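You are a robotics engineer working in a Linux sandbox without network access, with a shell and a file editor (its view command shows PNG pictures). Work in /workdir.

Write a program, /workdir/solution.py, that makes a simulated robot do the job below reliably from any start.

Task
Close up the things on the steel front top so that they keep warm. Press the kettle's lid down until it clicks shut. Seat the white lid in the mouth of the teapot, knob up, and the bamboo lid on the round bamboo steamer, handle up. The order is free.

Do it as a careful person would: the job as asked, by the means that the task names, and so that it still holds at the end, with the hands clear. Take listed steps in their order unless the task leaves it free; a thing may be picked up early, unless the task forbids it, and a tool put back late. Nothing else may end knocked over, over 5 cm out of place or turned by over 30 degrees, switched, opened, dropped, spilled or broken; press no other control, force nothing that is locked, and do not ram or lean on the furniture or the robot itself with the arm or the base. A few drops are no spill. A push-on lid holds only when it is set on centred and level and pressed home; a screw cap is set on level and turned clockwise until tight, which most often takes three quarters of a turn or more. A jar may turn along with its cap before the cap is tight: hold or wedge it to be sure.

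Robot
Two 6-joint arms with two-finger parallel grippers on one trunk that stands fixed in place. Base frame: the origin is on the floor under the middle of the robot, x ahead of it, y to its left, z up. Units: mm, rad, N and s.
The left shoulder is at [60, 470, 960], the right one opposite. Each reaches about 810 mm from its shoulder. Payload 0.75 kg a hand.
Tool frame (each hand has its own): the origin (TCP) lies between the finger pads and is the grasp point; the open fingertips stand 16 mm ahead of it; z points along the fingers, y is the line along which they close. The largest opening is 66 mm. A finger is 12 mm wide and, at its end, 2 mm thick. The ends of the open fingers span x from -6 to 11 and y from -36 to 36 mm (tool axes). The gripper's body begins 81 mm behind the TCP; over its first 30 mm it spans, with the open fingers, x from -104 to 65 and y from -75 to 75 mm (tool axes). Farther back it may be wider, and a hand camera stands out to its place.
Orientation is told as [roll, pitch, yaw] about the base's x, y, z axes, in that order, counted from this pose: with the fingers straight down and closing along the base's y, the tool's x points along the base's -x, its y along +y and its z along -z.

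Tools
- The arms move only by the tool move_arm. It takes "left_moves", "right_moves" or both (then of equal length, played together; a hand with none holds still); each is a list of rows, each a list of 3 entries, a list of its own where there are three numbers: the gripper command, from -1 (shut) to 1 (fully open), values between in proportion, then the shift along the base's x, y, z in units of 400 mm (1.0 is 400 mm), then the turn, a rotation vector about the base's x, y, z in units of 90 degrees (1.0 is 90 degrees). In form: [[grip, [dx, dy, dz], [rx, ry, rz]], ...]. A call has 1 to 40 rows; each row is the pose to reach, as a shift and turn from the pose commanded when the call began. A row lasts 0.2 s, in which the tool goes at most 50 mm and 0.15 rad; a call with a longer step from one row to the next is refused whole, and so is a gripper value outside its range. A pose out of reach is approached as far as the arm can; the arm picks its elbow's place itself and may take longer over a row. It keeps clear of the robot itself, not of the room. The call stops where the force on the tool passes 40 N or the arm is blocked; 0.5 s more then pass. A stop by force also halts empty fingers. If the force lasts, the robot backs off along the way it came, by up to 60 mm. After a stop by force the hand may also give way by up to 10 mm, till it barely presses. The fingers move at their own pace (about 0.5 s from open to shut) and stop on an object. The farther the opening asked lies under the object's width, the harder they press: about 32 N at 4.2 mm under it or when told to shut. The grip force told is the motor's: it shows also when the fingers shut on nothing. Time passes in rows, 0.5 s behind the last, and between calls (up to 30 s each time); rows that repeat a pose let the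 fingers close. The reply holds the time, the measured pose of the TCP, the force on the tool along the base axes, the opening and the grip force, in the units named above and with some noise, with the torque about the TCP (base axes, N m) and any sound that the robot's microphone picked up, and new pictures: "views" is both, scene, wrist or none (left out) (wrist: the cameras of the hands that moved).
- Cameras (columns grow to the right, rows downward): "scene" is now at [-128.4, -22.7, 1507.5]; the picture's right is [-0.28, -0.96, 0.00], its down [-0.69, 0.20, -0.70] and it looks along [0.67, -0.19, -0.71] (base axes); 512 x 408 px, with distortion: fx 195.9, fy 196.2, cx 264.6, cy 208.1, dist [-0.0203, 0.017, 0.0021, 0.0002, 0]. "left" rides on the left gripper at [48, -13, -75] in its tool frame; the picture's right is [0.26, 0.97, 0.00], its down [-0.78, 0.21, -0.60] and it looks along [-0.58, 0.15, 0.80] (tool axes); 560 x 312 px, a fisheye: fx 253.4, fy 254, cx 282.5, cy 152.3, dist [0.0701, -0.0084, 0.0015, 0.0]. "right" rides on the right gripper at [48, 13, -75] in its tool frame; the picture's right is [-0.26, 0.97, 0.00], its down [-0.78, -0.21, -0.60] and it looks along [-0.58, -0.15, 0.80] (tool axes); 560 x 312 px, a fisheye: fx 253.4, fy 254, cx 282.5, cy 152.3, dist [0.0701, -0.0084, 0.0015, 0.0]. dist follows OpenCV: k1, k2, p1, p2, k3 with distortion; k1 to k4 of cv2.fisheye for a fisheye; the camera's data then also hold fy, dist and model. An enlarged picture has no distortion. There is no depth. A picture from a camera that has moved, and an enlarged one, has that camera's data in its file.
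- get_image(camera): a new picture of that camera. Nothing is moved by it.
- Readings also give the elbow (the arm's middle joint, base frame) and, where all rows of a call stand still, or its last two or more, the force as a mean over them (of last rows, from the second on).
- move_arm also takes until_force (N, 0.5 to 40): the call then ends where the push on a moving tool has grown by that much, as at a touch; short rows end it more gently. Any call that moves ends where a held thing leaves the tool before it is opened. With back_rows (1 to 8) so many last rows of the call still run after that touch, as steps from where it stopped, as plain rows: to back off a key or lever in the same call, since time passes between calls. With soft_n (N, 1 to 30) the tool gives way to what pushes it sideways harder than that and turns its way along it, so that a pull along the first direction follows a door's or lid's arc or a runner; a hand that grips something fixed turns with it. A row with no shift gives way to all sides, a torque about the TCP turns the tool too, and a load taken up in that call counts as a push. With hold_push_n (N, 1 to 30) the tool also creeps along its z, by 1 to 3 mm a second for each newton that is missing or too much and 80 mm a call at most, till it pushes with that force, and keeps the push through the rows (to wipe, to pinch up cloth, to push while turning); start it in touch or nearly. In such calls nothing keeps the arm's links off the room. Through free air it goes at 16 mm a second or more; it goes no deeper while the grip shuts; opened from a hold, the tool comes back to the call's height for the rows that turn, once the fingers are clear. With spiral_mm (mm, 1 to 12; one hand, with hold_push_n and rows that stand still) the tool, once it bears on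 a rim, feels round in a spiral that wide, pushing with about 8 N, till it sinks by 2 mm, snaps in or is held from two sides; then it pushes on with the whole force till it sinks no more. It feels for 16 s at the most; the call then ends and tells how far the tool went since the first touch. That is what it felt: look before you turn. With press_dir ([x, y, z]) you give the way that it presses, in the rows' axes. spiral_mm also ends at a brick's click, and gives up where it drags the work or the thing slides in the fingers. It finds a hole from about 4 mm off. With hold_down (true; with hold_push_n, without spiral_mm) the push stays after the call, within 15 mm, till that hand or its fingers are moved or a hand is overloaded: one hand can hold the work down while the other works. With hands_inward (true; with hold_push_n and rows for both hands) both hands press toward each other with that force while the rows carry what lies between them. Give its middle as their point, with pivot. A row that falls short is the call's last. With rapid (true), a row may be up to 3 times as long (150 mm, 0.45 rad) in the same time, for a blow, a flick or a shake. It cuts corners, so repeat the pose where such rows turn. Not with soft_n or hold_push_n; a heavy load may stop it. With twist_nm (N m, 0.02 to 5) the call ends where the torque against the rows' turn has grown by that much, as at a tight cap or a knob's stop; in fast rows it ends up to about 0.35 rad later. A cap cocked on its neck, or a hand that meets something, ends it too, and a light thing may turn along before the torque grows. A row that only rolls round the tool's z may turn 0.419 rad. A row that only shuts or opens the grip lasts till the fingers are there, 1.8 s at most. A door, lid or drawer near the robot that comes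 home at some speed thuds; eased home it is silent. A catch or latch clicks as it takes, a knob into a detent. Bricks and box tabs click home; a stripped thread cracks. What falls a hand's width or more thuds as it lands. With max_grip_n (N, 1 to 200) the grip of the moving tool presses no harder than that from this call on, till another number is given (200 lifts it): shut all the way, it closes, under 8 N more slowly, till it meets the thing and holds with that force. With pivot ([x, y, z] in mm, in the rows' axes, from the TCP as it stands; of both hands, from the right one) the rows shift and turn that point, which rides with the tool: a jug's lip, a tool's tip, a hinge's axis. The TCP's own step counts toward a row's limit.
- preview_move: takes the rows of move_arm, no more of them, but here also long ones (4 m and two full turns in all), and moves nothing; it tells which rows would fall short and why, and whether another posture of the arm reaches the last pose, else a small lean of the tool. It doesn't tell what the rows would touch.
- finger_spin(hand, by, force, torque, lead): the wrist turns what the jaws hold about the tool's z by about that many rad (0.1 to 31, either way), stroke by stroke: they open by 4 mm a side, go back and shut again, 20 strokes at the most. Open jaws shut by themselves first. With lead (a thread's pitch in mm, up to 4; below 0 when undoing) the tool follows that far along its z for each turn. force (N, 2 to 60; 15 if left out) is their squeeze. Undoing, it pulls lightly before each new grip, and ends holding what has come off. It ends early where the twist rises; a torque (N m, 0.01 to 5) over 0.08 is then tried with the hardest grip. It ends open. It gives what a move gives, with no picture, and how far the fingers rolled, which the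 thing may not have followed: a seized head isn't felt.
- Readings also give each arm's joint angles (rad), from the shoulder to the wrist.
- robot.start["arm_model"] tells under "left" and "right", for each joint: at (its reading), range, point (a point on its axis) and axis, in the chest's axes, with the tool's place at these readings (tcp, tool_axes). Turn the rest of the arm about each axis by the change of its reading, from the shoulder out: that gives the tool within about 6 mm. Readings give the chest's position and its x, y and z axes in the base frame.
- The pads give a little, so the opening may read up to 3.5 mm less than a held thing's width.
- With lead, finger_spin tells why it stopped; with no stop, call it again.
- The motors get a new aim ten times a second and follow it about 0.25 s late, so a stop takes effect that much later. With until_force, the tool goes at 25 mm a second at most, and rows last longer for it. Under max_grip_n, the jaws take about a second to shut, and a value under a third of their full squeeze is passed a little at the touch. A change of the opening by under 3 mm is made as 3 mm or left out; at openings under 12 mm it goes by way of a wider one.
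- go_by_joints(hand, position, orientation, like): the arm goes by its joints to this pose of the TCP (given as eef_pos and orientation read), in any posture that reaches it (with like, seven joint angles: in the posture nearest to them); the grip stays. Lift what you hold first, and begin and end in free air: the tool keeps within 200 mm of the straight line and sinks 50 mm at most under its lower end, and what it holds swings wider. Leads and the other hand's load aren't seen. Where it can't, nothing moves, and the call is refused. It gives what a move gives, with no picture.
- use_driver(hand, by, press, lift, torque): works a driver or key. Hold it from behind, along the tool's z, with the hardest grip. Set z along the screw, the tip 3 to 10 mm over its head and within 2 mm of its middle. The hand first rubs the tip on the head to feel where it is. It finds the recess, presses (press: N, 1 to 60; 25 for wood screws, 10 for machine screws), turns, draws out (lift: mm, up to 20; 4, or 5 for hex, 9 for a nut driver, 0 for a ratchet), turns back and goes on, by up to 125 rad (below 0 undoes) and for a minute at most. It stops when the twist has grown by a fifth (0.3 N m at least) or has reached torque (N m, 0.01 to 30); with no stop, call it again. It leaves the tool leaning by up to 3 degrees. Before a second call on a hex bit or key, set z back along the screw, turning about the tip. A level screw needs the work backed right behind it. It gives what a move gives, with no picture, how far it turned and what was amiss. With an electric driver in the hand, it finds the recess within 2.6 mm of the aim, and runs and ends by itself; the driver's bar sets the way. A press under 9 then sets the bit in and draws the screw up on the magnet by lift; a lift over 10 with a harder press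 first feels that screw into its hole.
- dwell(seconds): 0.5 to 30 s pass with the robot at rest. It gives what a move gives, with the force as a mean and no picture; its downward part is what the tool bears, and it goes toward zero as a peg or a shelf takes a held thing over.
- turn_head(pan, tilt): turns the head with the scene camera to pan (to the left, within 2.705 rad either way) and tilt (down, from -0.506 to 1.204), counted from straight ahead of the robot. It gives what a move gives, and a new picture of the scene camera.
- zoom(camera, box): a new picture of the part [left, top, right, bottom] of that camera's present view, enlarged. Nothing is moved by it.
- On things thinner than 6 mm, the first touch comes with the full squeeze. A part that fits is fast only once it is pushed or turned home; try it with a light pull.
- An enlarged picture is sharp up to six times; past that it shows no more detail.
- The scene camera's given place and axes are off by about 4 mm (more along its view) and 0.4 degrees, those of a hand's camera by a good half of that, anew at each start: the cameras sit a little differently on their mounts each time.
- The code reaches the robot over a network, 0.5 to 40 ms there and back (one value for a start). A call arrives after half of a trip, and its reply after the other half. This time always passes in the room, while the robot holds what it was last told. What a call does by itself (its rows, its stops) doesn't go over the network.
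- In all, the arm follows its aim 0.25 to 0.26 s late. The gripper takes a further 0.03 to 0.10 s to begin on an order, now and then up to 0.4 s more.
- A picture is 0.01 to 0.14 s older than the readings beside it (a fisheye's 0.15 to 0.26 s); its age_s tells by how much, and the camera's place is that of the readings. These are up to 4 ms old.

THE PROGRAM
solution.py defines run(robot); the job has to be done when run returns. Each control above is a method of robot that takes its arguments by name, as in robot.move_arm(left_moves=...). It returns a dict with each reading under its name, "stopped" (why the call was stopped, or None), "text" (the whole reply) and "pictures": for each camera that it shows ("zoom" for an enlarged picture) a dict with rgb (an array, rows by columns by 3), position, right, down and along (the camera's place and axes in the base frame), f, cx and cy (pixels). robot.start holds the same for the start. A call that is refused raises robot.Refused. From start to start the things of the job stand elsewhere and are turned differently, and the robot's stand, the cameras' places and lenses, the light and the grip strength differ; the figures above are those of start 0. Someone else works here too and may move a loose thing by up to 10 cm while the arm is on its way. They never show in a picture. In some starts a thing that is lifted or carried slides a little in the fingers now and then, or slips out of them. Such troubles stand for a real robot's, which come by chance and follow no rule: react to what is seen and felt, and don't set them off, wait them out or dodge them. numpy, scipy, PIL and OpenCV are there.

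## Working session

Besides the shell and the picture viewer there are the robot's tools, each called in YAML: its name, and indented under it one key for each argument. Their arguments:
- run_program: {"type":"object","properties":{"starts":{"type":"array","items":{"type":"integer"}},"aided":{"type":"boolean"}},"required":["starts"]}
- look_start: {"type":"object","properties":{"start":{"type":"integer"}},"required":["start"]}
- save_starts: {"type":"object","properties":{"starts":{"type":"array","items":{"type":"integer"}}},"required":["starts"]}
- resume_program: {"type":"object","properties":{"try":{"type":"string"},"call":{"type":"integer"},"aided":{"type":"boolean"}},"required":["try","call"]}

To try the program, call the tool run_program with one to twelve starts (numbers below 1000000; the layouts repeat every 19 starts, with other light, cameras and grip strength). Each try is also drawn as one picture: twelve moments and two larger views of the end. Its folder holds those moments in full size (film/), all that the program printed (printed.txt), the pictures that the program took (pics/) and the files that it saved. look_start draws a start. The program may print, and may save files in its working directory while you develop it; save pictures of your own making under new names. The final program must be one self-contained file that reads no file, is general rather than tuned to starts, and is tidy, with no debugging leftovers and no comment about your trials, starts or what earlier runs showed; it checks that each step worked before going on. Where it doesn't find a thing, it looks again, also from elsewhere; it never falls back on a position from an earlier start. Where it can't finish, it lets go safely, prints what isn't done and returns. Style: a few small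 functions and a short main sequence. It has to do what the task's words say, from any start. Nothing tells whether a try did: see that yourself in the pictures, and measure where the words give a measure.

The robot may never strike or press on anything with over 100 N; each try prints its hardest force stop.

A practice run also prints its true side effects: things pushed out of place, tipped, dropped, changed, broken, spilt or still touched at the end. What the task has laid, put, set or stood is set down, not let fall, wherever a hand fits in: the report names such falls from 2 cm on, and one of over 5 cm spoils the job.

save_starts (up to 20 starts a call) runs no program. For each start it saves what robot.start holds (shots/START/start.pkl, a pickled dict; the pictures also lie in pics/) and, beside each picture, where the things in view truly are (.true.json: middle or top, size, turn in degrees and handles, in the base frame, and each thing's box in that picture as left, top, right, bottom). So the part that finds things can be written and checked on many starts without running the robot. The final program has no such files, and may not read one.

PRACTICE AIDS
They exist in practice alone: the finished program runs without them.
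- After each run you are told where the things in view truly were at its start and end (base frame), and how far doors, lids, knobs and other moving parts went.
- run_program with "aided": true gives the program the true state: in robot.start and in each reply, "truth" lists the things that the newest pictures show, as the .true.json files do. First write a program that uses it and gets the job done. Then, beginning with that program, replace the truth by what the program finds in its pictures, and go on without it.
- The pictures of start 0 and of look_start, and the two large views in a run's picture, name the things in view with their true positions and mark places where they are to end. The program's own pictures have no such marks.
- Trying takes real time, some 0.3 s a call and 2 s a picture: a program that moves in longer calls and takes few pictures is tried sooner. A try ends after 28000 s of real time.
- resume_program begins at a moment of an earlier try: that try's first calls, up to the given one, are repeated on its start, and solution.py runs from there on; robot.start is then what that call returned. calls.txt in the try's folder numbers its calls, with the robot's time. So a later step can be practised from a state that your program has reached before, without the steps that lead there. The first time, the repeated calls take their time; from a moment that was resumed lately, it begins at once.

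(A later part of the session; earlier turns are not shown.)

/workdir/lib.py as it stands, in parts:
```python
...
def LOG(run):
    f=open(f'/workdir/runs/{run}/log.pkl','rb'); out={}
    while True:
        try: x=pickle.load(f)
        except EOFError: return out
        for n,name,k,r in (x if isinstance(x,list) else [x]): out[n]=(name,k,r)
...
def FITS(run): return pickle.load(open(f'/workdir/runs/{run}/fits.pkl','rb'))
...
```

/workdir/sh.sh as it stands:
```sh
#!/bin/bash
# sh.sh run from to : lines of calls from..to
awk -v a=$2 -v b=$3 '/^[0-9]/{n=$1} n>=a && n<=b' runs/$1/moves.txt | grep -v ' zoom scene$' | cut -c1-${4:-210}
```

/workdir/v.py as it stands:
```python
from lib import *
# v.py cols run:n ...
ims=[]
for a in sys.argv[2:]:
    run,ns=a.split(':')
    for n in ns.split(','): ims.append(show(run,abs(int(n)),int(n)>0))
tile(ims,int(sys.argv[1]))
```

run_program:
  starts: [3,8,10,4,0,6]
  aided: true

```text
start 3: the program ran to its end; ended at 228 s after 96 calls; force stops 0; side effects: none; picture: runs/012_start3/film.png
truly, at the start (base frame, mm): kettle lid middle [561.0, 257.0, 1056.0], turned to 81.8 degrees (shut 0.0, open 82.0); teapot lid middle [437.0, 65.0, 820.0], turned -113.0 degrees; teapot middle [590.0, 94.0, 859.0], turned -90.0 degrees; steamer lid middle [541.0, -428.0, 826.0], turned 166.0 degrees; bamboo steamer middle [509.0, -163.0, 836.0], turned 0.0 degrees
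truly, at the end (base frame, mm): kettle lid middle [561.0, 307.0, 999.0], turned to -0.0 degrees (shut 0.0, open 82.0); teapot lid middle [591.0, 87.0, 929.0], turned -118.0 degrees; teapot middle [590.0, 93.0, 859.0], turned -89.0 degrees; steamer lid middle [510.0, -163.0, 889.0], turned -143.0 degrees; bamboo steamer middle [509.0, -163.0, 836.0], turned 0.0 degrees
truly, parts that move: kettle lid turns from 0 (shut) to 82 (open) degrees: 81.8 at the start, -0 to 81.8 on the way, -0 at the end; kettle switch turns from 0 (shut) to 14 (open) degrees: 0 at the start, 0 to 0 on the way, 0 at the end
kettle True
teapot False
teapot True
steamer True

start 8: the program ran to its end; ended at 237 s after 105 calls; force stops 0; side effects: none; picture: runs/012_start8/film.png
truly, at the start (base frame, mm): kettle lid middle [461.0, 307.0, 1056.0], turned to 81.8 degrees (shut 0.0, open 82.0); teapot lid middle [331.0, 98.0, 820.0], turned 79.0 degrees; teapot middle [490.0, 144.0, 859.0], turned -90.0 degrees; steamer lid middle [416.0, -394.0, 826.0], turned 52.0 degrees; bamboo steamer middle [410.0, -90.0, 836.0], turned -90.0 degrees; kettle middle [460.0, 329.0, 898.0], turned -90.0 degrees; kettle switch middle [363.0, 305.0, 822.0], turned to 0.0 degrees (shut 0.0, open 14.0)
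truly, at the end (base frame, mm): kettle lid middle [461.0, 357.0, 999.0], turned to -0.0 degrees (shut 0.0, open 82.0); teapot lid middle [491.0, 137.0, 929.0], turned 79.0 degrees; teapot middle [490.0, 143.0, 859.0], turned -90.0 degrees; steamer lid middle [418.0, -96.0, 894.0], turned 41.0 degrees; bamboo steamer middle [411.0, -90.0, 836.0], turned -90.0 degrees; kettle middle [460.0, 329.0, 898.0], turned -90.0 degrees; kettle switch middle [364.0, 305.0, 822.0], turned to 0.0 degrees (shut 0.0, open 14.0)
truly, parts that move: kettle lid turns from 0 (shut) to 82 (open) degrees: 81.8 at the start, -0 to 81.8 on the way, -0 at the end; kettle switch turns from 0 (shut) to 14 (open) degrees: 0 at the start, 0 to 0 on the way, 0 at the end
kettle True
teapot True
steamer True

start 10: the program ran to its end; ended at 552 s after 229 calls; force stops 0; side effects: none; picture: runs/012_start10/film.png
truly, at the start (base frame, mm): kettle lid middle [561.0, 207.0, 1056.0], turned to 81.8 degrees (shut 0.0, open 82.0); teapot lid middle [470.0, 100.0, 820.0], turned -90.0 degrees; teapot middle [590.0, 44.0, 859.0], turned -90.0 degrees; steamer lid middle [494.0, -458.0, 826.0], turned -113.0 degrees; bamboo steamer middle [510.0, -190.0, 836.0], turned -90.0 degrees
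truly, at the end (base frame, mm): kettle lid middle [561.0, 257.0, 999.0], turned to -0.0 degrees (shut 0.0, open 82.0); teapot lid middle [452.0, 25.0, 820.0], turned -88.0 degrees; teapot middle [590.0, 44.0, 859.0], turned -90.0 degrees; steamer lid middle [517.0, -193.0, 889.0], turned -151.0 degrees; bamboo steamer middle [514.0, -191.0, 836.0], turned -91.0 degrees
truly, parts that move: kettle lid turns from 0 (shut) to 82 (open) degrees: 81.8 at the start, -0 to 81.8 on the way, -0 at the end; kettle switch turns from 0 (shut) to 14 (open) degrees: 0 at the start, 0 to 0 on the way, 0 at the end
kettle True
teapot False
teapot False
teapot False
steamer False
steamer False
steamer True

start 4: the program ran to its end; ended at 244 s after 122 calls; force stops 0; side effects: steamer lid was dropped, not set down; steamer lid was not pressed home; picture: runs/012_start4/film.png
truly, at the start (base frame, mm): kettle lid middle [511.0, 257.0, 1056.0], turned to 81.8 degrees (shut 0.0, open 82.0); teapot lid middle [404.0, 66.0, 820.0], turned 76.0 degrees; teapot middle [540.0, 93.0, 859.0], turned -90.0 degrees; steamer lid middle [422.0, -459.0, 826.0], turned -179.0 degrees; bamboo steamer middle [529.0, -188.0, 836.0], turned -9.0 degrees
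truly, at the end (base frame, mm): kettle lid middle [511.0, 306.0, 999.0], turned to -0.0 degrees (shut 0.0, open 82.0); teapot lid middle [414.0, 60.0, 820.0], turned 82.0 degrees; teapot middle [597.0, 35.0, 859.0], turned -92.0 degrees; steamer lid middle [506.0, -352.0, 864.0], turned -171.0 degrees; bamboo steamer middle [529.0, -187.0, 836.0], turned -9.0 degrees; kettle middle [510.0, 278.0, 898.0], turned -90.0 degrees
truly, parts that move: kettle lid turns from 0 (shut) to 82 (open) degrees: 81.8 at the start, -0 to 81.8 on the way, -0 at the end; kettle switch turns from 0 (shut) to 14 (open) degrees: 0 at the start, 0 to 0 on the way, 0 at the end
kettle True
teapot False
teapot False
teapot False
steamer False
steamer False
steamer False

start 0: the program ran to its end; ended at 458 s after 204 calls; force stops 0; side effects: none; picture: runs/012_start0/film.png
truly, at the start (base frame, mm): kettle lid middle [461.0, 207.0, 1056.0], turned to 81.8 degrees (shut 0.0, open 82.0); teapot lid middle [334.0, -1.0, 820.0], turned -20.0 degrees; teapot middle [490.0, 44.0, 859.0], turned -90.0 degrees; steamer lid middle [393.0, -451.0, 826.0], turned 147.0 degrees; bamboo steamer middle [410.0, -190.0, 836.0], turned -90.0 degrees
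truly, at the end (base frame, mm): kettle lid middle [461.0, 257.0, 999.0], turned to -0.0 degrees (shut 0.0, open 82.0); teapot lid middle [488.0, 38.0, 929.0], turned -20.0 degrees; teapot middle [491.0, 42.0, 859.0], turned -89.0 degrees; steamer lid middle [420.0, -188.0, 889.0], turned -144.0 degrees; bamboo steamer middle [419.0, -189.0, 836.0], turned -90.0 degrees; kettle middle [460.0, 229.0, 898.0], turned -90.0 degrees
truly, parts that move: kettle lid turns from 0 (shut) to 82 (open) degrees: 81.8 at the start, -0 to 81.8 on the way, -0 at the end; kettle switch turns from 0 (shut) to 14 (open) degrees: 0 at the start, 0 to 0 on the way, 0 at the end
kettle True
teapot True
steamer False
steamer False
steamer True

start 6: the program ran to its end; ended at 213 s after 92 calls; force stops 0; side effects: none; picture: runs/012_start6/film.png
truly, at the start (base frame, mm): kettle lid middle [561.0, 307.0, 1056.0], turned to 81.8 degrees (shut 0.0, open 82.0); teapot lid middle [452.0, 95.0, 820.0], turned -177.0 degrees; teapot middle [590.0, 144.0, 859.0], turned -90.0 degrees; steamer lid middle [495.0, -344.0, 826.0], turned 19.0 degrees; bamboo steamer middle [510.0, -90.0, 836.0], turned -90.0 degrees
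truly, at the end (base frame, mm): kettle lid middle [561.0, 357.0, 999.0], turned to -0.0 degrees (shut 0.0, open 82.0); teapot lid middle [588.0, 138.0, 929.0], turned -178.0 degrees; teapot middle [591.0, 143.0, 859.0], turned -90.0 degrees; steamer lid middle [507.0, -87.0, 889.0], turned 41.0 degrees; bamboo steamer middle [509.0, -89.0, 836.0], turned -90.0 degrees; kettle switch middle [464.0, 305.0, 822.0], turned to 0.0 degrees (shut 0.0, open 14.0); kettle middle [560.0, 329.0, 898.0], turned -90.0 degrees
truly, parts that move: kettle lid turns from 0 (shut) to 82 (open) degrees: 81.8 at the start, -0 to 81.8 on the way, -0 at the end; kettle switch turns from 0 (shut) to 14 (open) degrees: 0 at the start, 0 to 0 on the way, 0 at the end
kettle True
teapot True
steamer True
```

```bash
cd /workdir; cat > br.sh <<'E'
#!/bin/bash
# brief: only offs, results, stops, truth moves of vessels
grep -E "# off|RESULT|stopped|# miss" runs/$1/moves.txt | cut -c1-${2:-150}
E
chmod +x br.sh; for s in 8 10 0; do echo == $s; ./br.sh 012_start$s | grep -v miss; done
```

```text
== 8
11 move L n17 d[ -0. -0. -55.] -> [ 420.6 372. 1026. ] [ 0 -35 0] F[-7 4 -5] w0.0 until_force=14 ['stopped in row 8 (left hand): the force on the tool
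   # RESULT kettle True
   # off [-2.6 10.9 45.3] lean [ 1.9 -1.1  0.2] TRUE [-4.  9. 46.] tilt 2
   # off [ 1.8  0.6 17.7] lean [-0.3 -0.3 -0. ] TRUE [ 0. -2. 18.] tilt 1
   # off [ 1.2 -1.1 21.5] lean [-0.2 -0.2 -0. ] TRUE [ 0. -3. 22.] tilt 0
   # off [ 2.3 -0.1 15.8] lean [-0.  -0.1  0. ] TRUE [ 0. -3. 17.] tilt 0
   # off [-1.3  0.4 18.9] lean [0.2 0.  0. ] TRUE [-3. -2. 20.] tilt 0
   # off [-1.3 -0.5 15.1] lean [-0.1  0.  -0. ] TRUE [-3. -3. 16.] tilt 1
   # off [-0.1  0.4 20.1] lean [-0.  -0.2  0. ] TRUE [-2. -1. 20.] tilt 0
   # off [ 3.   2.  -1.8] lean [ 0.2 -0.2  0. ] TRUE [ 0. -2.  0.] tilt 0
   # off [ 3.4 -0.3 -0.6] lean [ 0.3 -0.7  0.1] TRUE [ 1. -2.  0.] tilt 0
   # RESULT teapot True
   # off [-7.8  9.6 28.2] lean [ 1.1  0.4 -0. ] TRUE [-4.  7. 35.] tilt 1
   # off [ 4.4 -1.2 20.4] lean [ 1.   1.1 -0. ] TRUE [ 8. -4. 28.] tilt 1
   # off [-1.4 -0.7 13.9] lean [-0.  -0.1  0. ] TRUE [ 2. -4. 21.] tilt 3
   # off [-0.5  0.4 19.3] lean [-0.2 -0.2  0. ] TRUE [ 3. -2. 26.] tilt 3
   # off [-1.   2.8 -6.9] lean [ 0.3  1.3 -0. ] TRUE [ 5. -2.  5.] tilt 3
   # off [ 3.2 -4.8 18.5] lean [ 1.5  2.2 -0. ] TRUE [ 5. -7. 25.] tilt 0
   # off [-0.3  1.7 17. ] lean [-0.2 -0.   0. ] TRUE [ 3. -1. 24.] tilt 2
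   # off [-0.1 -0.5 16.5] lean [-0.2  0.2  0. ] TRUE [ 3. -3. 24.] tilt 2
   # off [ 0.7 -1.  -5.8] lean [ 2.3  0.5 -0. ] TRUE [ 3. -3.  6.] tilt 2
   # off [ 6.5 -4.9 -1.8] lean [ 3.5  4.7 -0.1] TRUE [ 7. -6.  5.] tilt 4
   # RESULT steamer True
== 10
11 move L n17 d[ -0. -0. -55.] -> [ 521.5 260.7 1026.6] [ -1 -36 4] F[-12 6 -5] w0.0 until_force=14 ['stopped in row 10 (left hand): the force on the 
   # RESULT kettle True
   # RESULT teapot False
   # off [-3.1 -1.9 44.8] lean [-1.5  2.9 -0.2] TRUE [ 2.  2. 38.] tilt 1
   # off [-1.4 -1.7 20.5] lean [ 0.5 -0.2  0. ] TRUE [ 5.  4. 13.] tilt 4
   # RESULT teapot False
   # off [-5.3 -3.9 43. ] lean [-1.3  1.7 -0.1] TRUE [ 1.  1. 37.] tilt 1
   # off [ 0.6  0.3 19.8] lean [ 0.4  0.2 -0. ] TRUE [ 7.  5. 13.] tilt 3
   # RESULT teapot False
   # off [-10.3  -2.   38. ] lean [ 3.2  0.8 -0. ] TRUE [-2. -8. 40.] tilt 3
   # off [ 2.7  0.8 20.4] lean [-0.5  0.2  0. ] TRUE [11. -7. 21.] tilt 3
   # off [ 1.1 -0.3 15.9] lean [-0.5  0.6  0. ] TRUE [ 9. -8. 17.] tilt 3
   # off [ 4.5 -0.3 -0.2] lean [1.7 1.  0. ] TRUE [11. -6.  6.] tilt 4
   # off [ 2.6 -6.1 12.6] lean [3.4 6.3 0.1] TRUE [  8. -11.  14.] tilt 4
   # off [-0.9  1.5 18.2] lean [-0.3  0.3  0. ] TRUE [ 7. -5. 20.] tilt 3
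   # off [-0.1 -0.6 16.2] lean [-0.4  0.1  0. ] TRUE [ 8. -7. 18.] tilt 4
   # off [ 4.2  1.6 -2.3] lean [0.4 2.9 0.1] TRUE [10. -5.  6.] tilt 4
   # off [ 0.8 -5.8 13.2] lean [2.3 2.7 0. ] TRUE [  7. -12.  18.] tilt 3
   # off [-0.6  0.4 17.7] lean [1.8 1.6 0. ] TRUE [ 6. -6. 20.] tilt 2
   # off [ 1.3 -0.5 18.4] lean [-0.2  0.5  0. ] TRUE [ 8. -7. 20.] tilt 3
   # off [-0.4 -0.1 14.5] lean [-0.  0.  0.] TRUE [ 7. -7. 17.] tilt 4
   # off [  7.  -12.4   9.7] lean [1.1 1.5 0. ] TRUE [ 7. -7.  6.] tilt 4
   # RESULT steamer False
   # off [-7.1 -2.3 40.6] lean [ 5.8  1.1 -0. ] TRUE [-1. -7. 41.] tilt 3
   # off [-0.2  3.3 20.8] lean [-0.7  0.1  0. ] TRUE [ 9. -5. 20.] tilt 6
   # off [ 0.4 -1.4 16.4] lean [-0.5  0.7  0.1] TRUE [ 9. -9. 16.] tilt 5
   # off [ 0.6 -0.7 15.3] lean [0.2 0.8 0.1] TRUE [ 9. -8. 15.] tilt 5
   # off [-5.9  4.3 -2.7] lean [-0.4  1.3  0.1] TRUE [11. -6.  6.] tilt 5
   # off [ 16.9 -18.9   6.2] lean [4.2 4.6 0.2] TRUE [ 16. -16.  15.] tilt 5
   # off [-1.   6.3 18.7] lean [-0.   0.9  0.1] TRUE [ 2.  1. 27.] tilt 1
   # RESULT steamer False
   # off [-3.6 -7.4 40.8] lean [ 1.4 -2.   0. ] TRUE [-2. -7. 41.] tilt 2
   # off [ 3.3 -1.7 18.3] lean [-0.1  0.5 -0. ] TRUE [ 4. -2. 18.] tilt 0
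   # off [ 0.2 -0.4 16.9] lean [-0.1  0.6 -0. ] TRUE [ 1.  0. 17.] tilt 0
   # off [ 0.5  0.7 -0.4] lean [0.2 0.2 0. ] TRUE [1. 0. 0.] tilt 0
   # off [ 0.3 -0.6  0.1] lean [-0.2  0.1 -0. ] TRUE [ 3. -2.  0.] tilt 0
   # RESULT steamer True
== 0
11 move L n17 d[ -0. -0. -55.] -> [ 430.7 259.8 1024.8] [ -1 -35 4] F[-4 4 -5] w0.0 until_force=14 ['stopped in row 9 (left hand): the force on the to
   # RESULT kettle True
   # off [12.9 -4.  40.3] lean [ 0.5 -0.9 -0. ] TRUE [10. -7. 41.] tilt 1
   # off [-0.9 -0.1 21.2] lean [ 0.6 -1.1 -0. ] TRUE [-3. -2. 22.] tilt 1
   # off [ 0.1  1.1 -1.6] lean [ 0.3 -0.7 -0. ] TRUE [-2. -1.  0.] tilt 1
   # off [-0.4  0.7 -0.6] lean [ 0.4 -0.3 -0. ] TRUE [-3.  0.  0.] tilt 0
   # RESULT teapot True
   # off [-1.1 -8.7 38.7] lean [ 4.8  1.1 -0.2] TRUE [  4. -14.  38.] tilt 2
   # off [-2.1  2.9 18.1] lean [-0.3 -0.1  0. ] TRUE [ 5. -6. 18.] tilt 6
   # off [-1.   0.  15.9] lean [ 0.  0. -0.] TRUE [ 6. -9. 15.] tilt 5
   # off [-2.6  4.3 -2.7] lean [0.1 1.9 0.1] TRUE [ 8. -8.  6.] tilt 5
   # off [ 7.9 -8.1  6.9] lean [ 4.5  1.8 -0.1] TRUE [  9. -15.  15.] tilt 4
   # off [-3.4 -3.8 17.2] lean [ 1.3 -0.3 -0.1] TRUE [  2. -10.  23.] tilt 1
   # off [-1.9  2.1 24.2] lean [ 3.8  1.3 -0.1] TRUE [ 5. -5. 24.] tilt 1
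   # off [-1.4  1.2 17.1] lean [-0.2 -0.2  0. ] TRUE [ 6. -8. 17.] tilt 5
   # off [ 0.8  1.2 17.4] lean [ 0.  -0.2 -0. ] TRUE [ 9. -8. 17.] tilt 5
   # off [-0.7 -2.2 15. ] lean [ 0.5  0.2 -0. ] TRUE [  7. -11.  15.] tilt 5
   # off [-3.9  1.4 -3.4] lean [0.6 0.9 0. ] TRUE [  9. -10.   6.] tilt 6
   # RESULT steamer False
   # off [  0.5 -10.   43.8] lean [ 5.   0.8 -0.2] TRUE [  6. -16.  43.] tilt 3
   # off [-3.2  5.  17.2] lean [0.  0.2 0. ] TRUE [ 4. -4. 17.] tilt 5
   # off [ 0.5  0.5 16.4] lean [-0.1 -0.4 -0. ] TRUE [ 8. -8. 16.] tilt 5
   # off [ 2.9 -0.3 -5.3] lean [0.6 1.6 0. ] TRUE [ 8. -7.  6.] tilt 4
   # off [ 4.1 -9.6 10.7] lean [ 3.7  2.  -0.1] TRUE [  5. -11.  19.] tilt 3
   # off [-6.4  3.1 19.6] lean [ 1.4 -0.8 -0.1] TRUE [ 2. -4. 24.] tilt 2
   # off [ 0.1  0.1 18.9] lean [ 2.3  1.8 -0. ] TRUE [ 7. -7. 19.] tilt 2
   # off [-1.   1.5 20.1] lean [-0.2 -0.4 -0. ] TRUE [ 7. -7. 20.] tilt 5
   # off [-0.2 -1.  14.8] lean [ 0.2  0.1 -0. ] TRUE [ 8. -9. 15.] tilt 5
   # off [ 3.  -1.3 -4.3] lean [1.3 1.7 0. ] TRUE [ 9. -8.  6.] tilt 5
   # off [  4.7 -12.4   5.8] lean [ 3.9  1.9 -0.1] TRUE [  5. -12.  16.] tilt 3
   # off [-1.9  0.5 16.1] lean [ 0.8 -1.4 -0.1] TRUE [ 2. -1. 26.] tilt 1
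   # off [-0.2 -2.2 17.9] lean [ 0.6 -0.  -0. ] TRUE [ 3. -3. 28.] tilt 1
   # off [-1.9 -0.1 17.6] lean [ 1.1 -0.6 -0.1] TRUE [ 3.  0. 27.] tilt 2
   # off [ 3.7 -4.4 15.1] lean [ 3.3  0.5 -0.1] TRUE [ 6.  1. 24.] tilt 2
   # off [-4.5 16.1 25.3] lean [-0.6  2.4  0.1] TRUE [ 3.  7. 26.] tilt 5
   # off [-3.7 12.5  4.1] lean [1.2 4.  0.1] TRUE [1. 6. 5.] tilt 3
   # RESULT steamer False
   # off [  6.4 -11.8  28.8] lean [ 1.8 -2.2  0.1] TRUE [  7. -12.  39.] tilt 3
   # off [ 1.1 -2.  21.9] lean [-0.1  0.4 -0. ] TRUE [ 1. -3. 32.] tilt 1
   # off [-3.   9.1 11.7] lean [ 0.1  0.3 -0. ] TRUE [ 1.  0. 22.] tilt 1
   # off [ 2.8 -7.  18.5] lean [-0.   0.2 -0. ] TRUE [ 3. -8. 29.] tilt 1
   # off [ 1.  -0.5 16. ] lean [-0.   0.2 -0. ] TRUE [ 1. -1. 26.] tilt 1
   # off [-1.6  4.  -4.7] lean [-0.3 -0.   0. ] TRUE [1. 1. 5.] tilt 1
   # off [ -1.6   4.4 -10. ] lean [ 0.4  0.  -0. ] TRUE [1. 1. 0.] tilt 0
   # RESULT steamer True
```

```bash
cd /workdir; ./sh.sh 012_start4 20 112 170 | grep -v -E "turned|zoom|turn pan|get_" | awk '!/# c[0-9]+ .* m0\.[0-3]/ || /lean/' | grep -v -E "lean \[ ?-?0\.[0-9]? +-?0\.[0-9]? ?\] m0\.[0-3]"
```

```text
   # c020 teapot lid [656.4 101.3 799.9] lean [ 0.2 -0. ] m0.41 off guess [-3.6  6.3 -0.1]
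22 move L n23 d[ 49.7 -442.9 -113.6] -> [ 337.9 76.5 1034.2] [ 1 -34 -15] F[-3 2 4] w65.9
23 move L n16 d[ 3.8 -0.3 -136.1] -> [342.6 80.9 895.4] [ 0 -33 -15] F[-4 12 2] w65.9
   # c024 teapot lid [400.4  84.7 791.1] lean [ 3.3 -0.9] m0.85 off guess [-4.6 25.6 -8.2]
   # miss [ 59.1   3.4 -60.6]
25 move L n12 d[ 46. 6.9 -35.6] -> [390.9 84.3 864.6] [ 0 -34 -15] F[ 2 -2 6] w44.9
   # c026 teapot lid [404.   84.3 794.6] lean [ 3.3 -0.9] m0.82 off guess [ 3.6 -0.3  3.5]
   # miss [ 14.4  -0.3 -26.3]
27 move L n12 d[ 15. -0.5 -14.3] -> [406. 84.4 849.4] [ 0 -33 -15] F[ 3 -3 6] w44.9
   # c028 teapot lid [405.1  83.6 795.6] lean [ 3.2 -0.6] m0.79 off guess [ 1.  -0.7  1. ]
   # miss [  0.2  -0.9 -10.1]
29 move L n6 d[-0. -0. -9.1] -> [406.2 83.9 840.5] [ 0 -33 -15] F[ 2 -2 6] w44.9
   # miss [ 0.  -0.4 -1.2]
30 move [teapot lid [404, 67, 820]/0] L n4 d[0. 0. 0.] -> [405.8 84.2 840. ] [ 0 -33 -15] F[-3 8 3] w18.8
31 move [teapot lid [414, 60, 820]/0] L n21 d[ 0. 0. 156.6] -> [416.5 77.1 906. ] [ -2 -34 -13] F[0 0 0] w0.0 ['stopped in row 7 (left hand): the held thing left the tool
   # RESULT teapot False
32 move [teapot [597, 35, 859]/0] L n17 d[ 0. 0. 204.] -> [ 420.3 73.5 1107.6] [ -2 -34 -13] F[ 9 -11 9] w0.0
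33 move L n26 d[-130.3 446.5 42.4] -> [ 291.5 522.1 1159.1] [ -1 -10 0] F[ 9 4 11] w0.0
   # c035 teapot [595.5  24.7 799.2] lean [-0.1  0. ] m0.70 off guess [-4.5 -0.3 -0.8]
   # c039 teapot lid [415.   52.7 799.2] lean [0.2 0.1] m0.89 off guess [-5.   2.7 -0.8]
42 move L n24 d[ 57.9 -451.3 -127. ] -> [ 344.7 70.2 1035.8] [ 0 -56 -14] F[-1 -3 5] w65.9
43 move L n16 d[ 4.2 0.4 -138.7] -> [350.4 75.1 893.1] [ 1 -54 -15] F[-3 7 5] w65.9
45 move L n4 d[0. 0. 0.] -> [350.3 74.7 892.6] [ 1 -54 -15] F[-3 10 4] w44.9
   # RESULT teapot False
46 move L n18 d[ 0. 0. 217.4] -> [ 352.2 67.1 1097.3] [ 3 -53 -17] F[ 5 -14 3] w44.9
47 move L n25 d[-62.2 452.9 52.7] -> [ 290.3 524.2 1164.5] [ -2 -11 1] F[6 2 7] w44.9
   # c049 teapot [595.5  24.7 799.2] lean [-0.1  0. ] m0.70 off guess [-4.5 -0.3 -0.8]
   # c053 teapot lid [415.   52.8 799.2] lean [0.2 0.1] m0.89 off guess [-5.   2.8 -0.8]
56 move L n24 d[ 59.1 -453.3 -132.4] -> [ 345.3 70.1 1033.9] [ 1 -56 -15] F[-1 -1 5] w65.9
57 move L n16 d[ 3.6 0.6 -136.8] -> [351.2 74.6 895.3] [ 0 -55 -15] F[-3 4 5] w65.9
   # c058 teapot lid [416.   22.2 812.3] lean [ 0.6 -1. ] m0.20 off guess [  1.  -30.6  13.1]
59 move L n4 d[0. 0. 0.] -> [351.2 74.1 895.1] [ 0 -55 -15] F[-2 5 4] w44.9
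   # RESULT teapot False
60 move L n18 d[ 0. 0. 214.9] -> [ 353.1 67.4 1096.3] [ 3 -54 -17] F[ 6 -16 4] w44.9
61 move L n25 d[-63.1 452.6 53.7] -> [ 290.8 524.2 1164. ] [ -2 -10 1] F[ 9 4 12] w44.9
   # c063 bamboo steamer [ 532.3 -194.5  798.4] lean [0.1 0.2] m0.67 off guess [-2.7  0.5 -1.6]
   # c067 steamer lid [ 424.  -465.9  800.8] lean [-0.2  0.5] m0.95 off guess [-1.  -0.9  0.8]
   # c069 steamer lid [ 532.  -194.7  800.1] lean [0. 0.] m0.44 off guess [2.  0.3 0.1]
70 move R n13 d[ 68.5 60.9 -104.5] -> [ 356.6 -462.6 1050.7] [ 0 -21 0] F[-2 2 4] w65.9
71 move R n15 d[ 2.9 -2.4 -137.1] -> [ 358.9 -466.3 913.2] [ 0 -20 0] F[-2 -2 6] w65.9
   # c072 steamer lid [ 423.7 -459.9  802.9] lean [-1.7  2.3] m0.65 off guess [-0.2  5.9  2.1]
   # miss [ 64.3   8.4 -52.6]
73 move R n11 d[ 48.5 9.4 -27.6] -> [ 408.2 -456.3 886.6] [ 0 -20 0] F[-2 0 3] w44.9
   # c074 steamer lid [ 423.7 -459.8  802.3] lean [-1.6  2.2] m0.58 off guess [-0.1  0.1 -0.5]
   # miss [ 15.   -1.6 -26.5]
75 move R n10 d[ 14.7 -1.1 -14.6] -> [ 423.2 -458.6 871.7] [ 0 -20 0] F[-1 -1 4] w44.9
   # c076 steamer lid [ 423.8 -459.8  801.9] lean [-1.3  2.1] m0.54 off guess [ 0.1  0.  -0.4]
   # miss [  0.3   0.6 -12. ]
77 move R n6 d[ -0. -0. -11.] -> [ 423. -458.6 860.5] [ 0 -20 0] F[ 3 -2 7] w44.9
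   # miss [ 0.5  0.6 -0.8]
78 move [steamer lid [422, -461, 826]/0] R n4 d[0. 0. 0.] -> [ 423.2 -458.5 860.4] [ 0 -20 0] F[ 2 -1 8] w7.1
79 move [steamer lid [435, -460, 826]/0] R n15 d[ 0. 0. 101.8] -> [ 437.1 -460.3 915.8] [ 0 -23 0] F[-1 0 0] w0.0 ['stopped in row 5 (right hand): the held thing left the
   # RESULT steamer False
80 move R n15 d[-17.1 0. 194.2] -> [ 424.7 -460.3 1105.2] [ 0 -22 -1] F[13 0 7] w0.0
81 move R n14 d[-134.7 -59.7 44.8] -> [ 286.3 -519.9 1160.2] [ 0 -12 0] F[ 0 -2 6] w0.0
   # c083 bamboo steamer [ 532.4 -194.6  798.3] lean [0.1 0.2] m0.67 off guess [-2.6  0.4 -1.7]
   # c087 steamer lid [ 436.8 -466.8  800.8] lean [-0.2  0.5] m0.95 off guess [ 1.8 -1.8  0.8]
   # c088 steamer lid [ 579.  -206.2  799.8] lean [0.2 0.1] m0.40 off guess [-1.  -6.2 -0.2]
   # c089 steamer lid [ 525.2 -191.8  799.9] lean [-0.  -0.1] m0.42 off guess [-4.8  3.2 -0.1]
90 move R n14 d[ 85.7 59.5 -111.6] -> [ 371.5 -459.5 1046. ] [ 0 -19 -4] F[-7 2 -2] w65.9
91 move R n15 d[ 1. -2. -132.4] -> [ 372.3 -463.1 915.2] [ 0 -20 -4] F[-2 -2 6] w65.9
   # c092 steamer lid [ 437.  -460.1  803.3] lean [-1.8  2.3] m0.66 off guess [0.2 6.7 2.5]
   # miss [ 64.1   4.9 -54.2]
93 move R n11 d[ 48.3 6.9 -29.2] -> [ 421.6 -456. 885.4] [ 0 -20 -4] F[-4 0 3] w44.9
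   # c094 steamer lid [ 436.7 -460.   802.6] lean [-1.6  2.3] m0.59 off guess [-0.3  0.1 -0.7]
   # miss [ 14.6  -2.1 -25.1]
95 move R n9 d[ 14.3 -1.6 -13.1] -> [ 435.6 -458. 873.2] [ 0 -20 -4] F[ 2 -1 7] w44.9
   # c096 steamer lid [ 436.4 -460.2  802.2] lean [-1.3  2.3] m0.56 off guess [-0.3 -0.2 -0.5]
   # miss [  0.6  -0.3 -13.3]
97 move R n7 d[ -0. -0. -12.3] -> [ 436.4 -457.8 861.4] [ 0 -20 -4] F[ 2 -1 7] w44.9
   # miss [-0.2 -0.5 -1.5]
98 move [steamer lid [435, -461, 826]/0] R n4 d[0. 0. 0.] -> [ 436.7 -457.7 861.2] [ 0 -20 -4] F[ 4 -1 8] w7.1
99 move [steamer lid [451, -451, 826]/0] R n15 d[ 0. 0. 100.9] -> [ 452.1 -459. 966.5] [ 1 -23 -4] F[-2 -1 -2] w0.0 ['stopped in row 8 (right hand): the held thing left t
   # RESULT steamer False
100 move R n13 d[-32.1 0. 143.5] -> [ 423. -459.5 1111.8] [ 1 -23 -5] F[ 6 -1 6] w0.0
101 move R n14 d[-133. -60.5 38.2] -> [ 287.6 -519.6 1154.8] [ 0 -11 0] F[ 1 -2 7] w0.0
   # c103 bamboo steamer [ 532.3 -194.6  798.4] lean [0.1 0.2] m0.66 off guess [-2.7  0.4 -1.6]
   # c107 steamer lid [ 452.7 -458.2  800.7] lean [-0.2  0.5] m0.97 off guess [-2.3 -3.2  0.7]
   # c108 steamer lid [ 579.2 -206.2  799.8] lean [0.2 0.1] m0.40 off guess [-0.8 -6.2 -0.2]
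   # c109 steamer lid [ 532.  -194.8  800.1] lean [0. 0.] m0.40 off guess [ 2.  -4.8  0.1]
110 move R n14 d[ 100.8 72.4 -106.3] -> [ 387. -447. 1044.5] [ 0 -19 -8] F[-8 1 -2] w65.9
111 move R n15 d[ 1.9 -1.4 -131. ] -> [ 390. -449.2 916.9] [ 0 -21 -8] F[1 0 7] w65.9
   # c112 steamer lid [ 453.7 -450.3  803.7] lean [-1.7  1.9] m0.66 off guess [1.  7.9 3. ]
   # miss [ 63.1   0.5 -55.5]
```

```bash
cd /workdir; ./sh.sh 012_start4 113 125 200; for s in 8 10 0; do grep -E -B4 "# off" runs/012_start$s/moves.txt | grep -E -A3 "get_" | grep "# c" | cut -c1-120; echo; done
```

```text
113 move R n11 d[ 47.5 3.4 -30.5] -> [ 438.3 -446. 886.3] [ 0 -20 -8] F[2 1 6] w44.9
114 get_ right
   # c114 steamer lid [ 453.  -450.5  802.8] lean [-1.6  2.3] m0.57 off guess [-0.7 -0.3 -0.9]
   # miss [ 14.3  -2.6 -25.8]
115 move R n9 d[ 13.9 -2.2 -13.8] -> [ 452.2 -448.9 872.3] [ 0 -20 -8] F[ 2 -1 6] w44.9
116 get_ right
   # c116 steamer lid [ 452.8 -450.6  802.1] lean [-1.3  2. ] m0.54 off guess [-0.2 -0.  -0.7]
   # miss [  0.4  -0.1 -12.5]
117 move R n6 d[ -0. -0. -11.5] -> [ 451.5 -448.2 860.6] [ 0 -20 -8] F[ 0 -1 8] w44.9
   # miss [ 1.1 -0.8 -0.8]
118 move [steamer lid [451, -452, 826]/0] R n4 d[0. 0. 0.] -> [ 451.3 -448. 860.1] [ 0 -20 -8] F[-6 -2 3] w7.1
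119 move [steamer lid [452, -450, 926]/1] R n15 d[ 0. 0. 102.1] -> [ 452.3 -448.5 960.6] [ 0 -19 -8] F[ 4 -1 4] w7.1
120 move [steamer lid [506, -352, 864]/29] [bamboo steamer [529, -187, 836]/0] R n26 d[ 80.9 254.9 1.6] -> [ 515.6 -270.9 997. ] [ 1 -24 18] F[-7 -4 -4] w0.0 ['stopped in row 15 (right hand): the held
   # RESULT steamer False
121 move R n14 d[-95.6 0. 113. ] -> [ 422.2 -271. 1116. ] [ 1 -25 18] F[3 2 6] w0.0
122 move R n18 d[-132.2 -249. 34. ] -> [ 289.1 -519.5 1151.6] [ 1 -10 0] F[ 4 -3 8] w0.0
```

```bash
cd /workdir; cat > ws.py <<'E'
from lib import *
# list watcher pictures
for run in sys.argv[1:]:
    L=LOG(run); out=[]
    for f in FITS(run):
        if f[1] in('teapot','bamboo steamer') and L[f[0]][1].get('camera')!='scene': out.append(f"{f[0]}{'w' if L[f[0]][0]=='get_image' else ''}{f[1][0]}")
    print(run,' '.join(out))
E
python3 ws.py 012_start{8,10,0}; ./sh.sh 012_start8 64 74 170
```

```text
012_start8 34wt 35t 37t 39t 41t 43t 45t 47t 49t 53t 81wb 82b 84b 86b 88b 90b 92b 94b 96b 98b 101b
012_start10 49wt 50t 52t 85wt 86t 88t 119wb 120b 122b 124b 126b 128b 130b 132b 134b 136b 138b 140b 142b 144b 173wb 174b 176b 178b 180b 182b 184b 186b 215wb 216b 218b 220b 222b 225b
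012_start0 35wt 36t 38t 40t 44t 71wb 72b 74b 76b 78b 80b 82b 84b 86b 88b 90b 92b 124wb 125b 127b 129b 131b 133b 135b 137b 139b 141b 143b 145b 147b 149b 151b 153b 155b 157b 186wb 187b 189b 191b 193b 195b 197b 200b
   # c064 steamer lid [448.3 -89.9 799.8] lean [ 0.2 -0. ] m0.50 off guess [-1.7 -4.9 -0.2]
   # turned 88 3.48 0.98
   # c065 steamer lid [403.2 -84.2 799.9] lean [-0.1 -0.1] m0.39 off guess [ 3.2 -4.2 -0.1]
   # turned -88 3.37 0.96
66 move R n18 d[ 86.6 79.1 -102.6] -> [ 373.9 -442.1 1048.8] [ 0 -21 56] F[-5 0 -1] w66.0
67 move R n15 d[ 5.1 0.7 -137.8] -> [ 380.2 -440.9 913.3] [ -1 -20 56] F[ 1 -3 7] w66.0
68 get_ right
   # c068 steamer lid [ 412.  -392.5  799.3] lean [-1.4  1.1] m0.70 off guess [-2.2 -4.6  1.1]
   # miss [ 31.1  50.1 -56.3]
69 move R n11 d[ 22.1 38.1 -31.3] -> [ 403.9 -404. 882.6] [ 0 -20 56] F[ 1 -2 6] w44.9
70 get_ right
   # c070 steamer lid [ 415.7 -394.1  800. ] lean [-1.6  1. ] m0.60 off guess [ 3.7 -1.7  0.7]
   # miss [ 10.9  11.5 -24.9]
71 move R n10 d[ 10.6 11.7 -12.9] -> [ 413.7 -392.4 869.6] [ 0 -20 56] F[ 2 -2 6] w44.9
72 get_ right
   # c072 steamer lid [ 417.1 -394.7  800.2] lean [-1.3  1. ] m0.58 off guess [ 1.4 -0.5  0.2]
   # miss [  2.7  -0.7 -11.7]
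73 move R n9 d[ 2.4 -0.5 0.3] -> [ 418.1 -390.2 870.2] [ 0 -20 56] F[ 3 -1 6] w44.9
74 move R n9 d[-2. -2.7 -0.3] -> [ 415.6 -393.8 868.8] [ 0 -20 56] F[2 0 7] w44.9
```

```bash
cd /workdir; python3 v.py 3 012_start8:81,82,88 012_start10:49,50,52 012_start10:119,120,122
```

```text
(no output)
```

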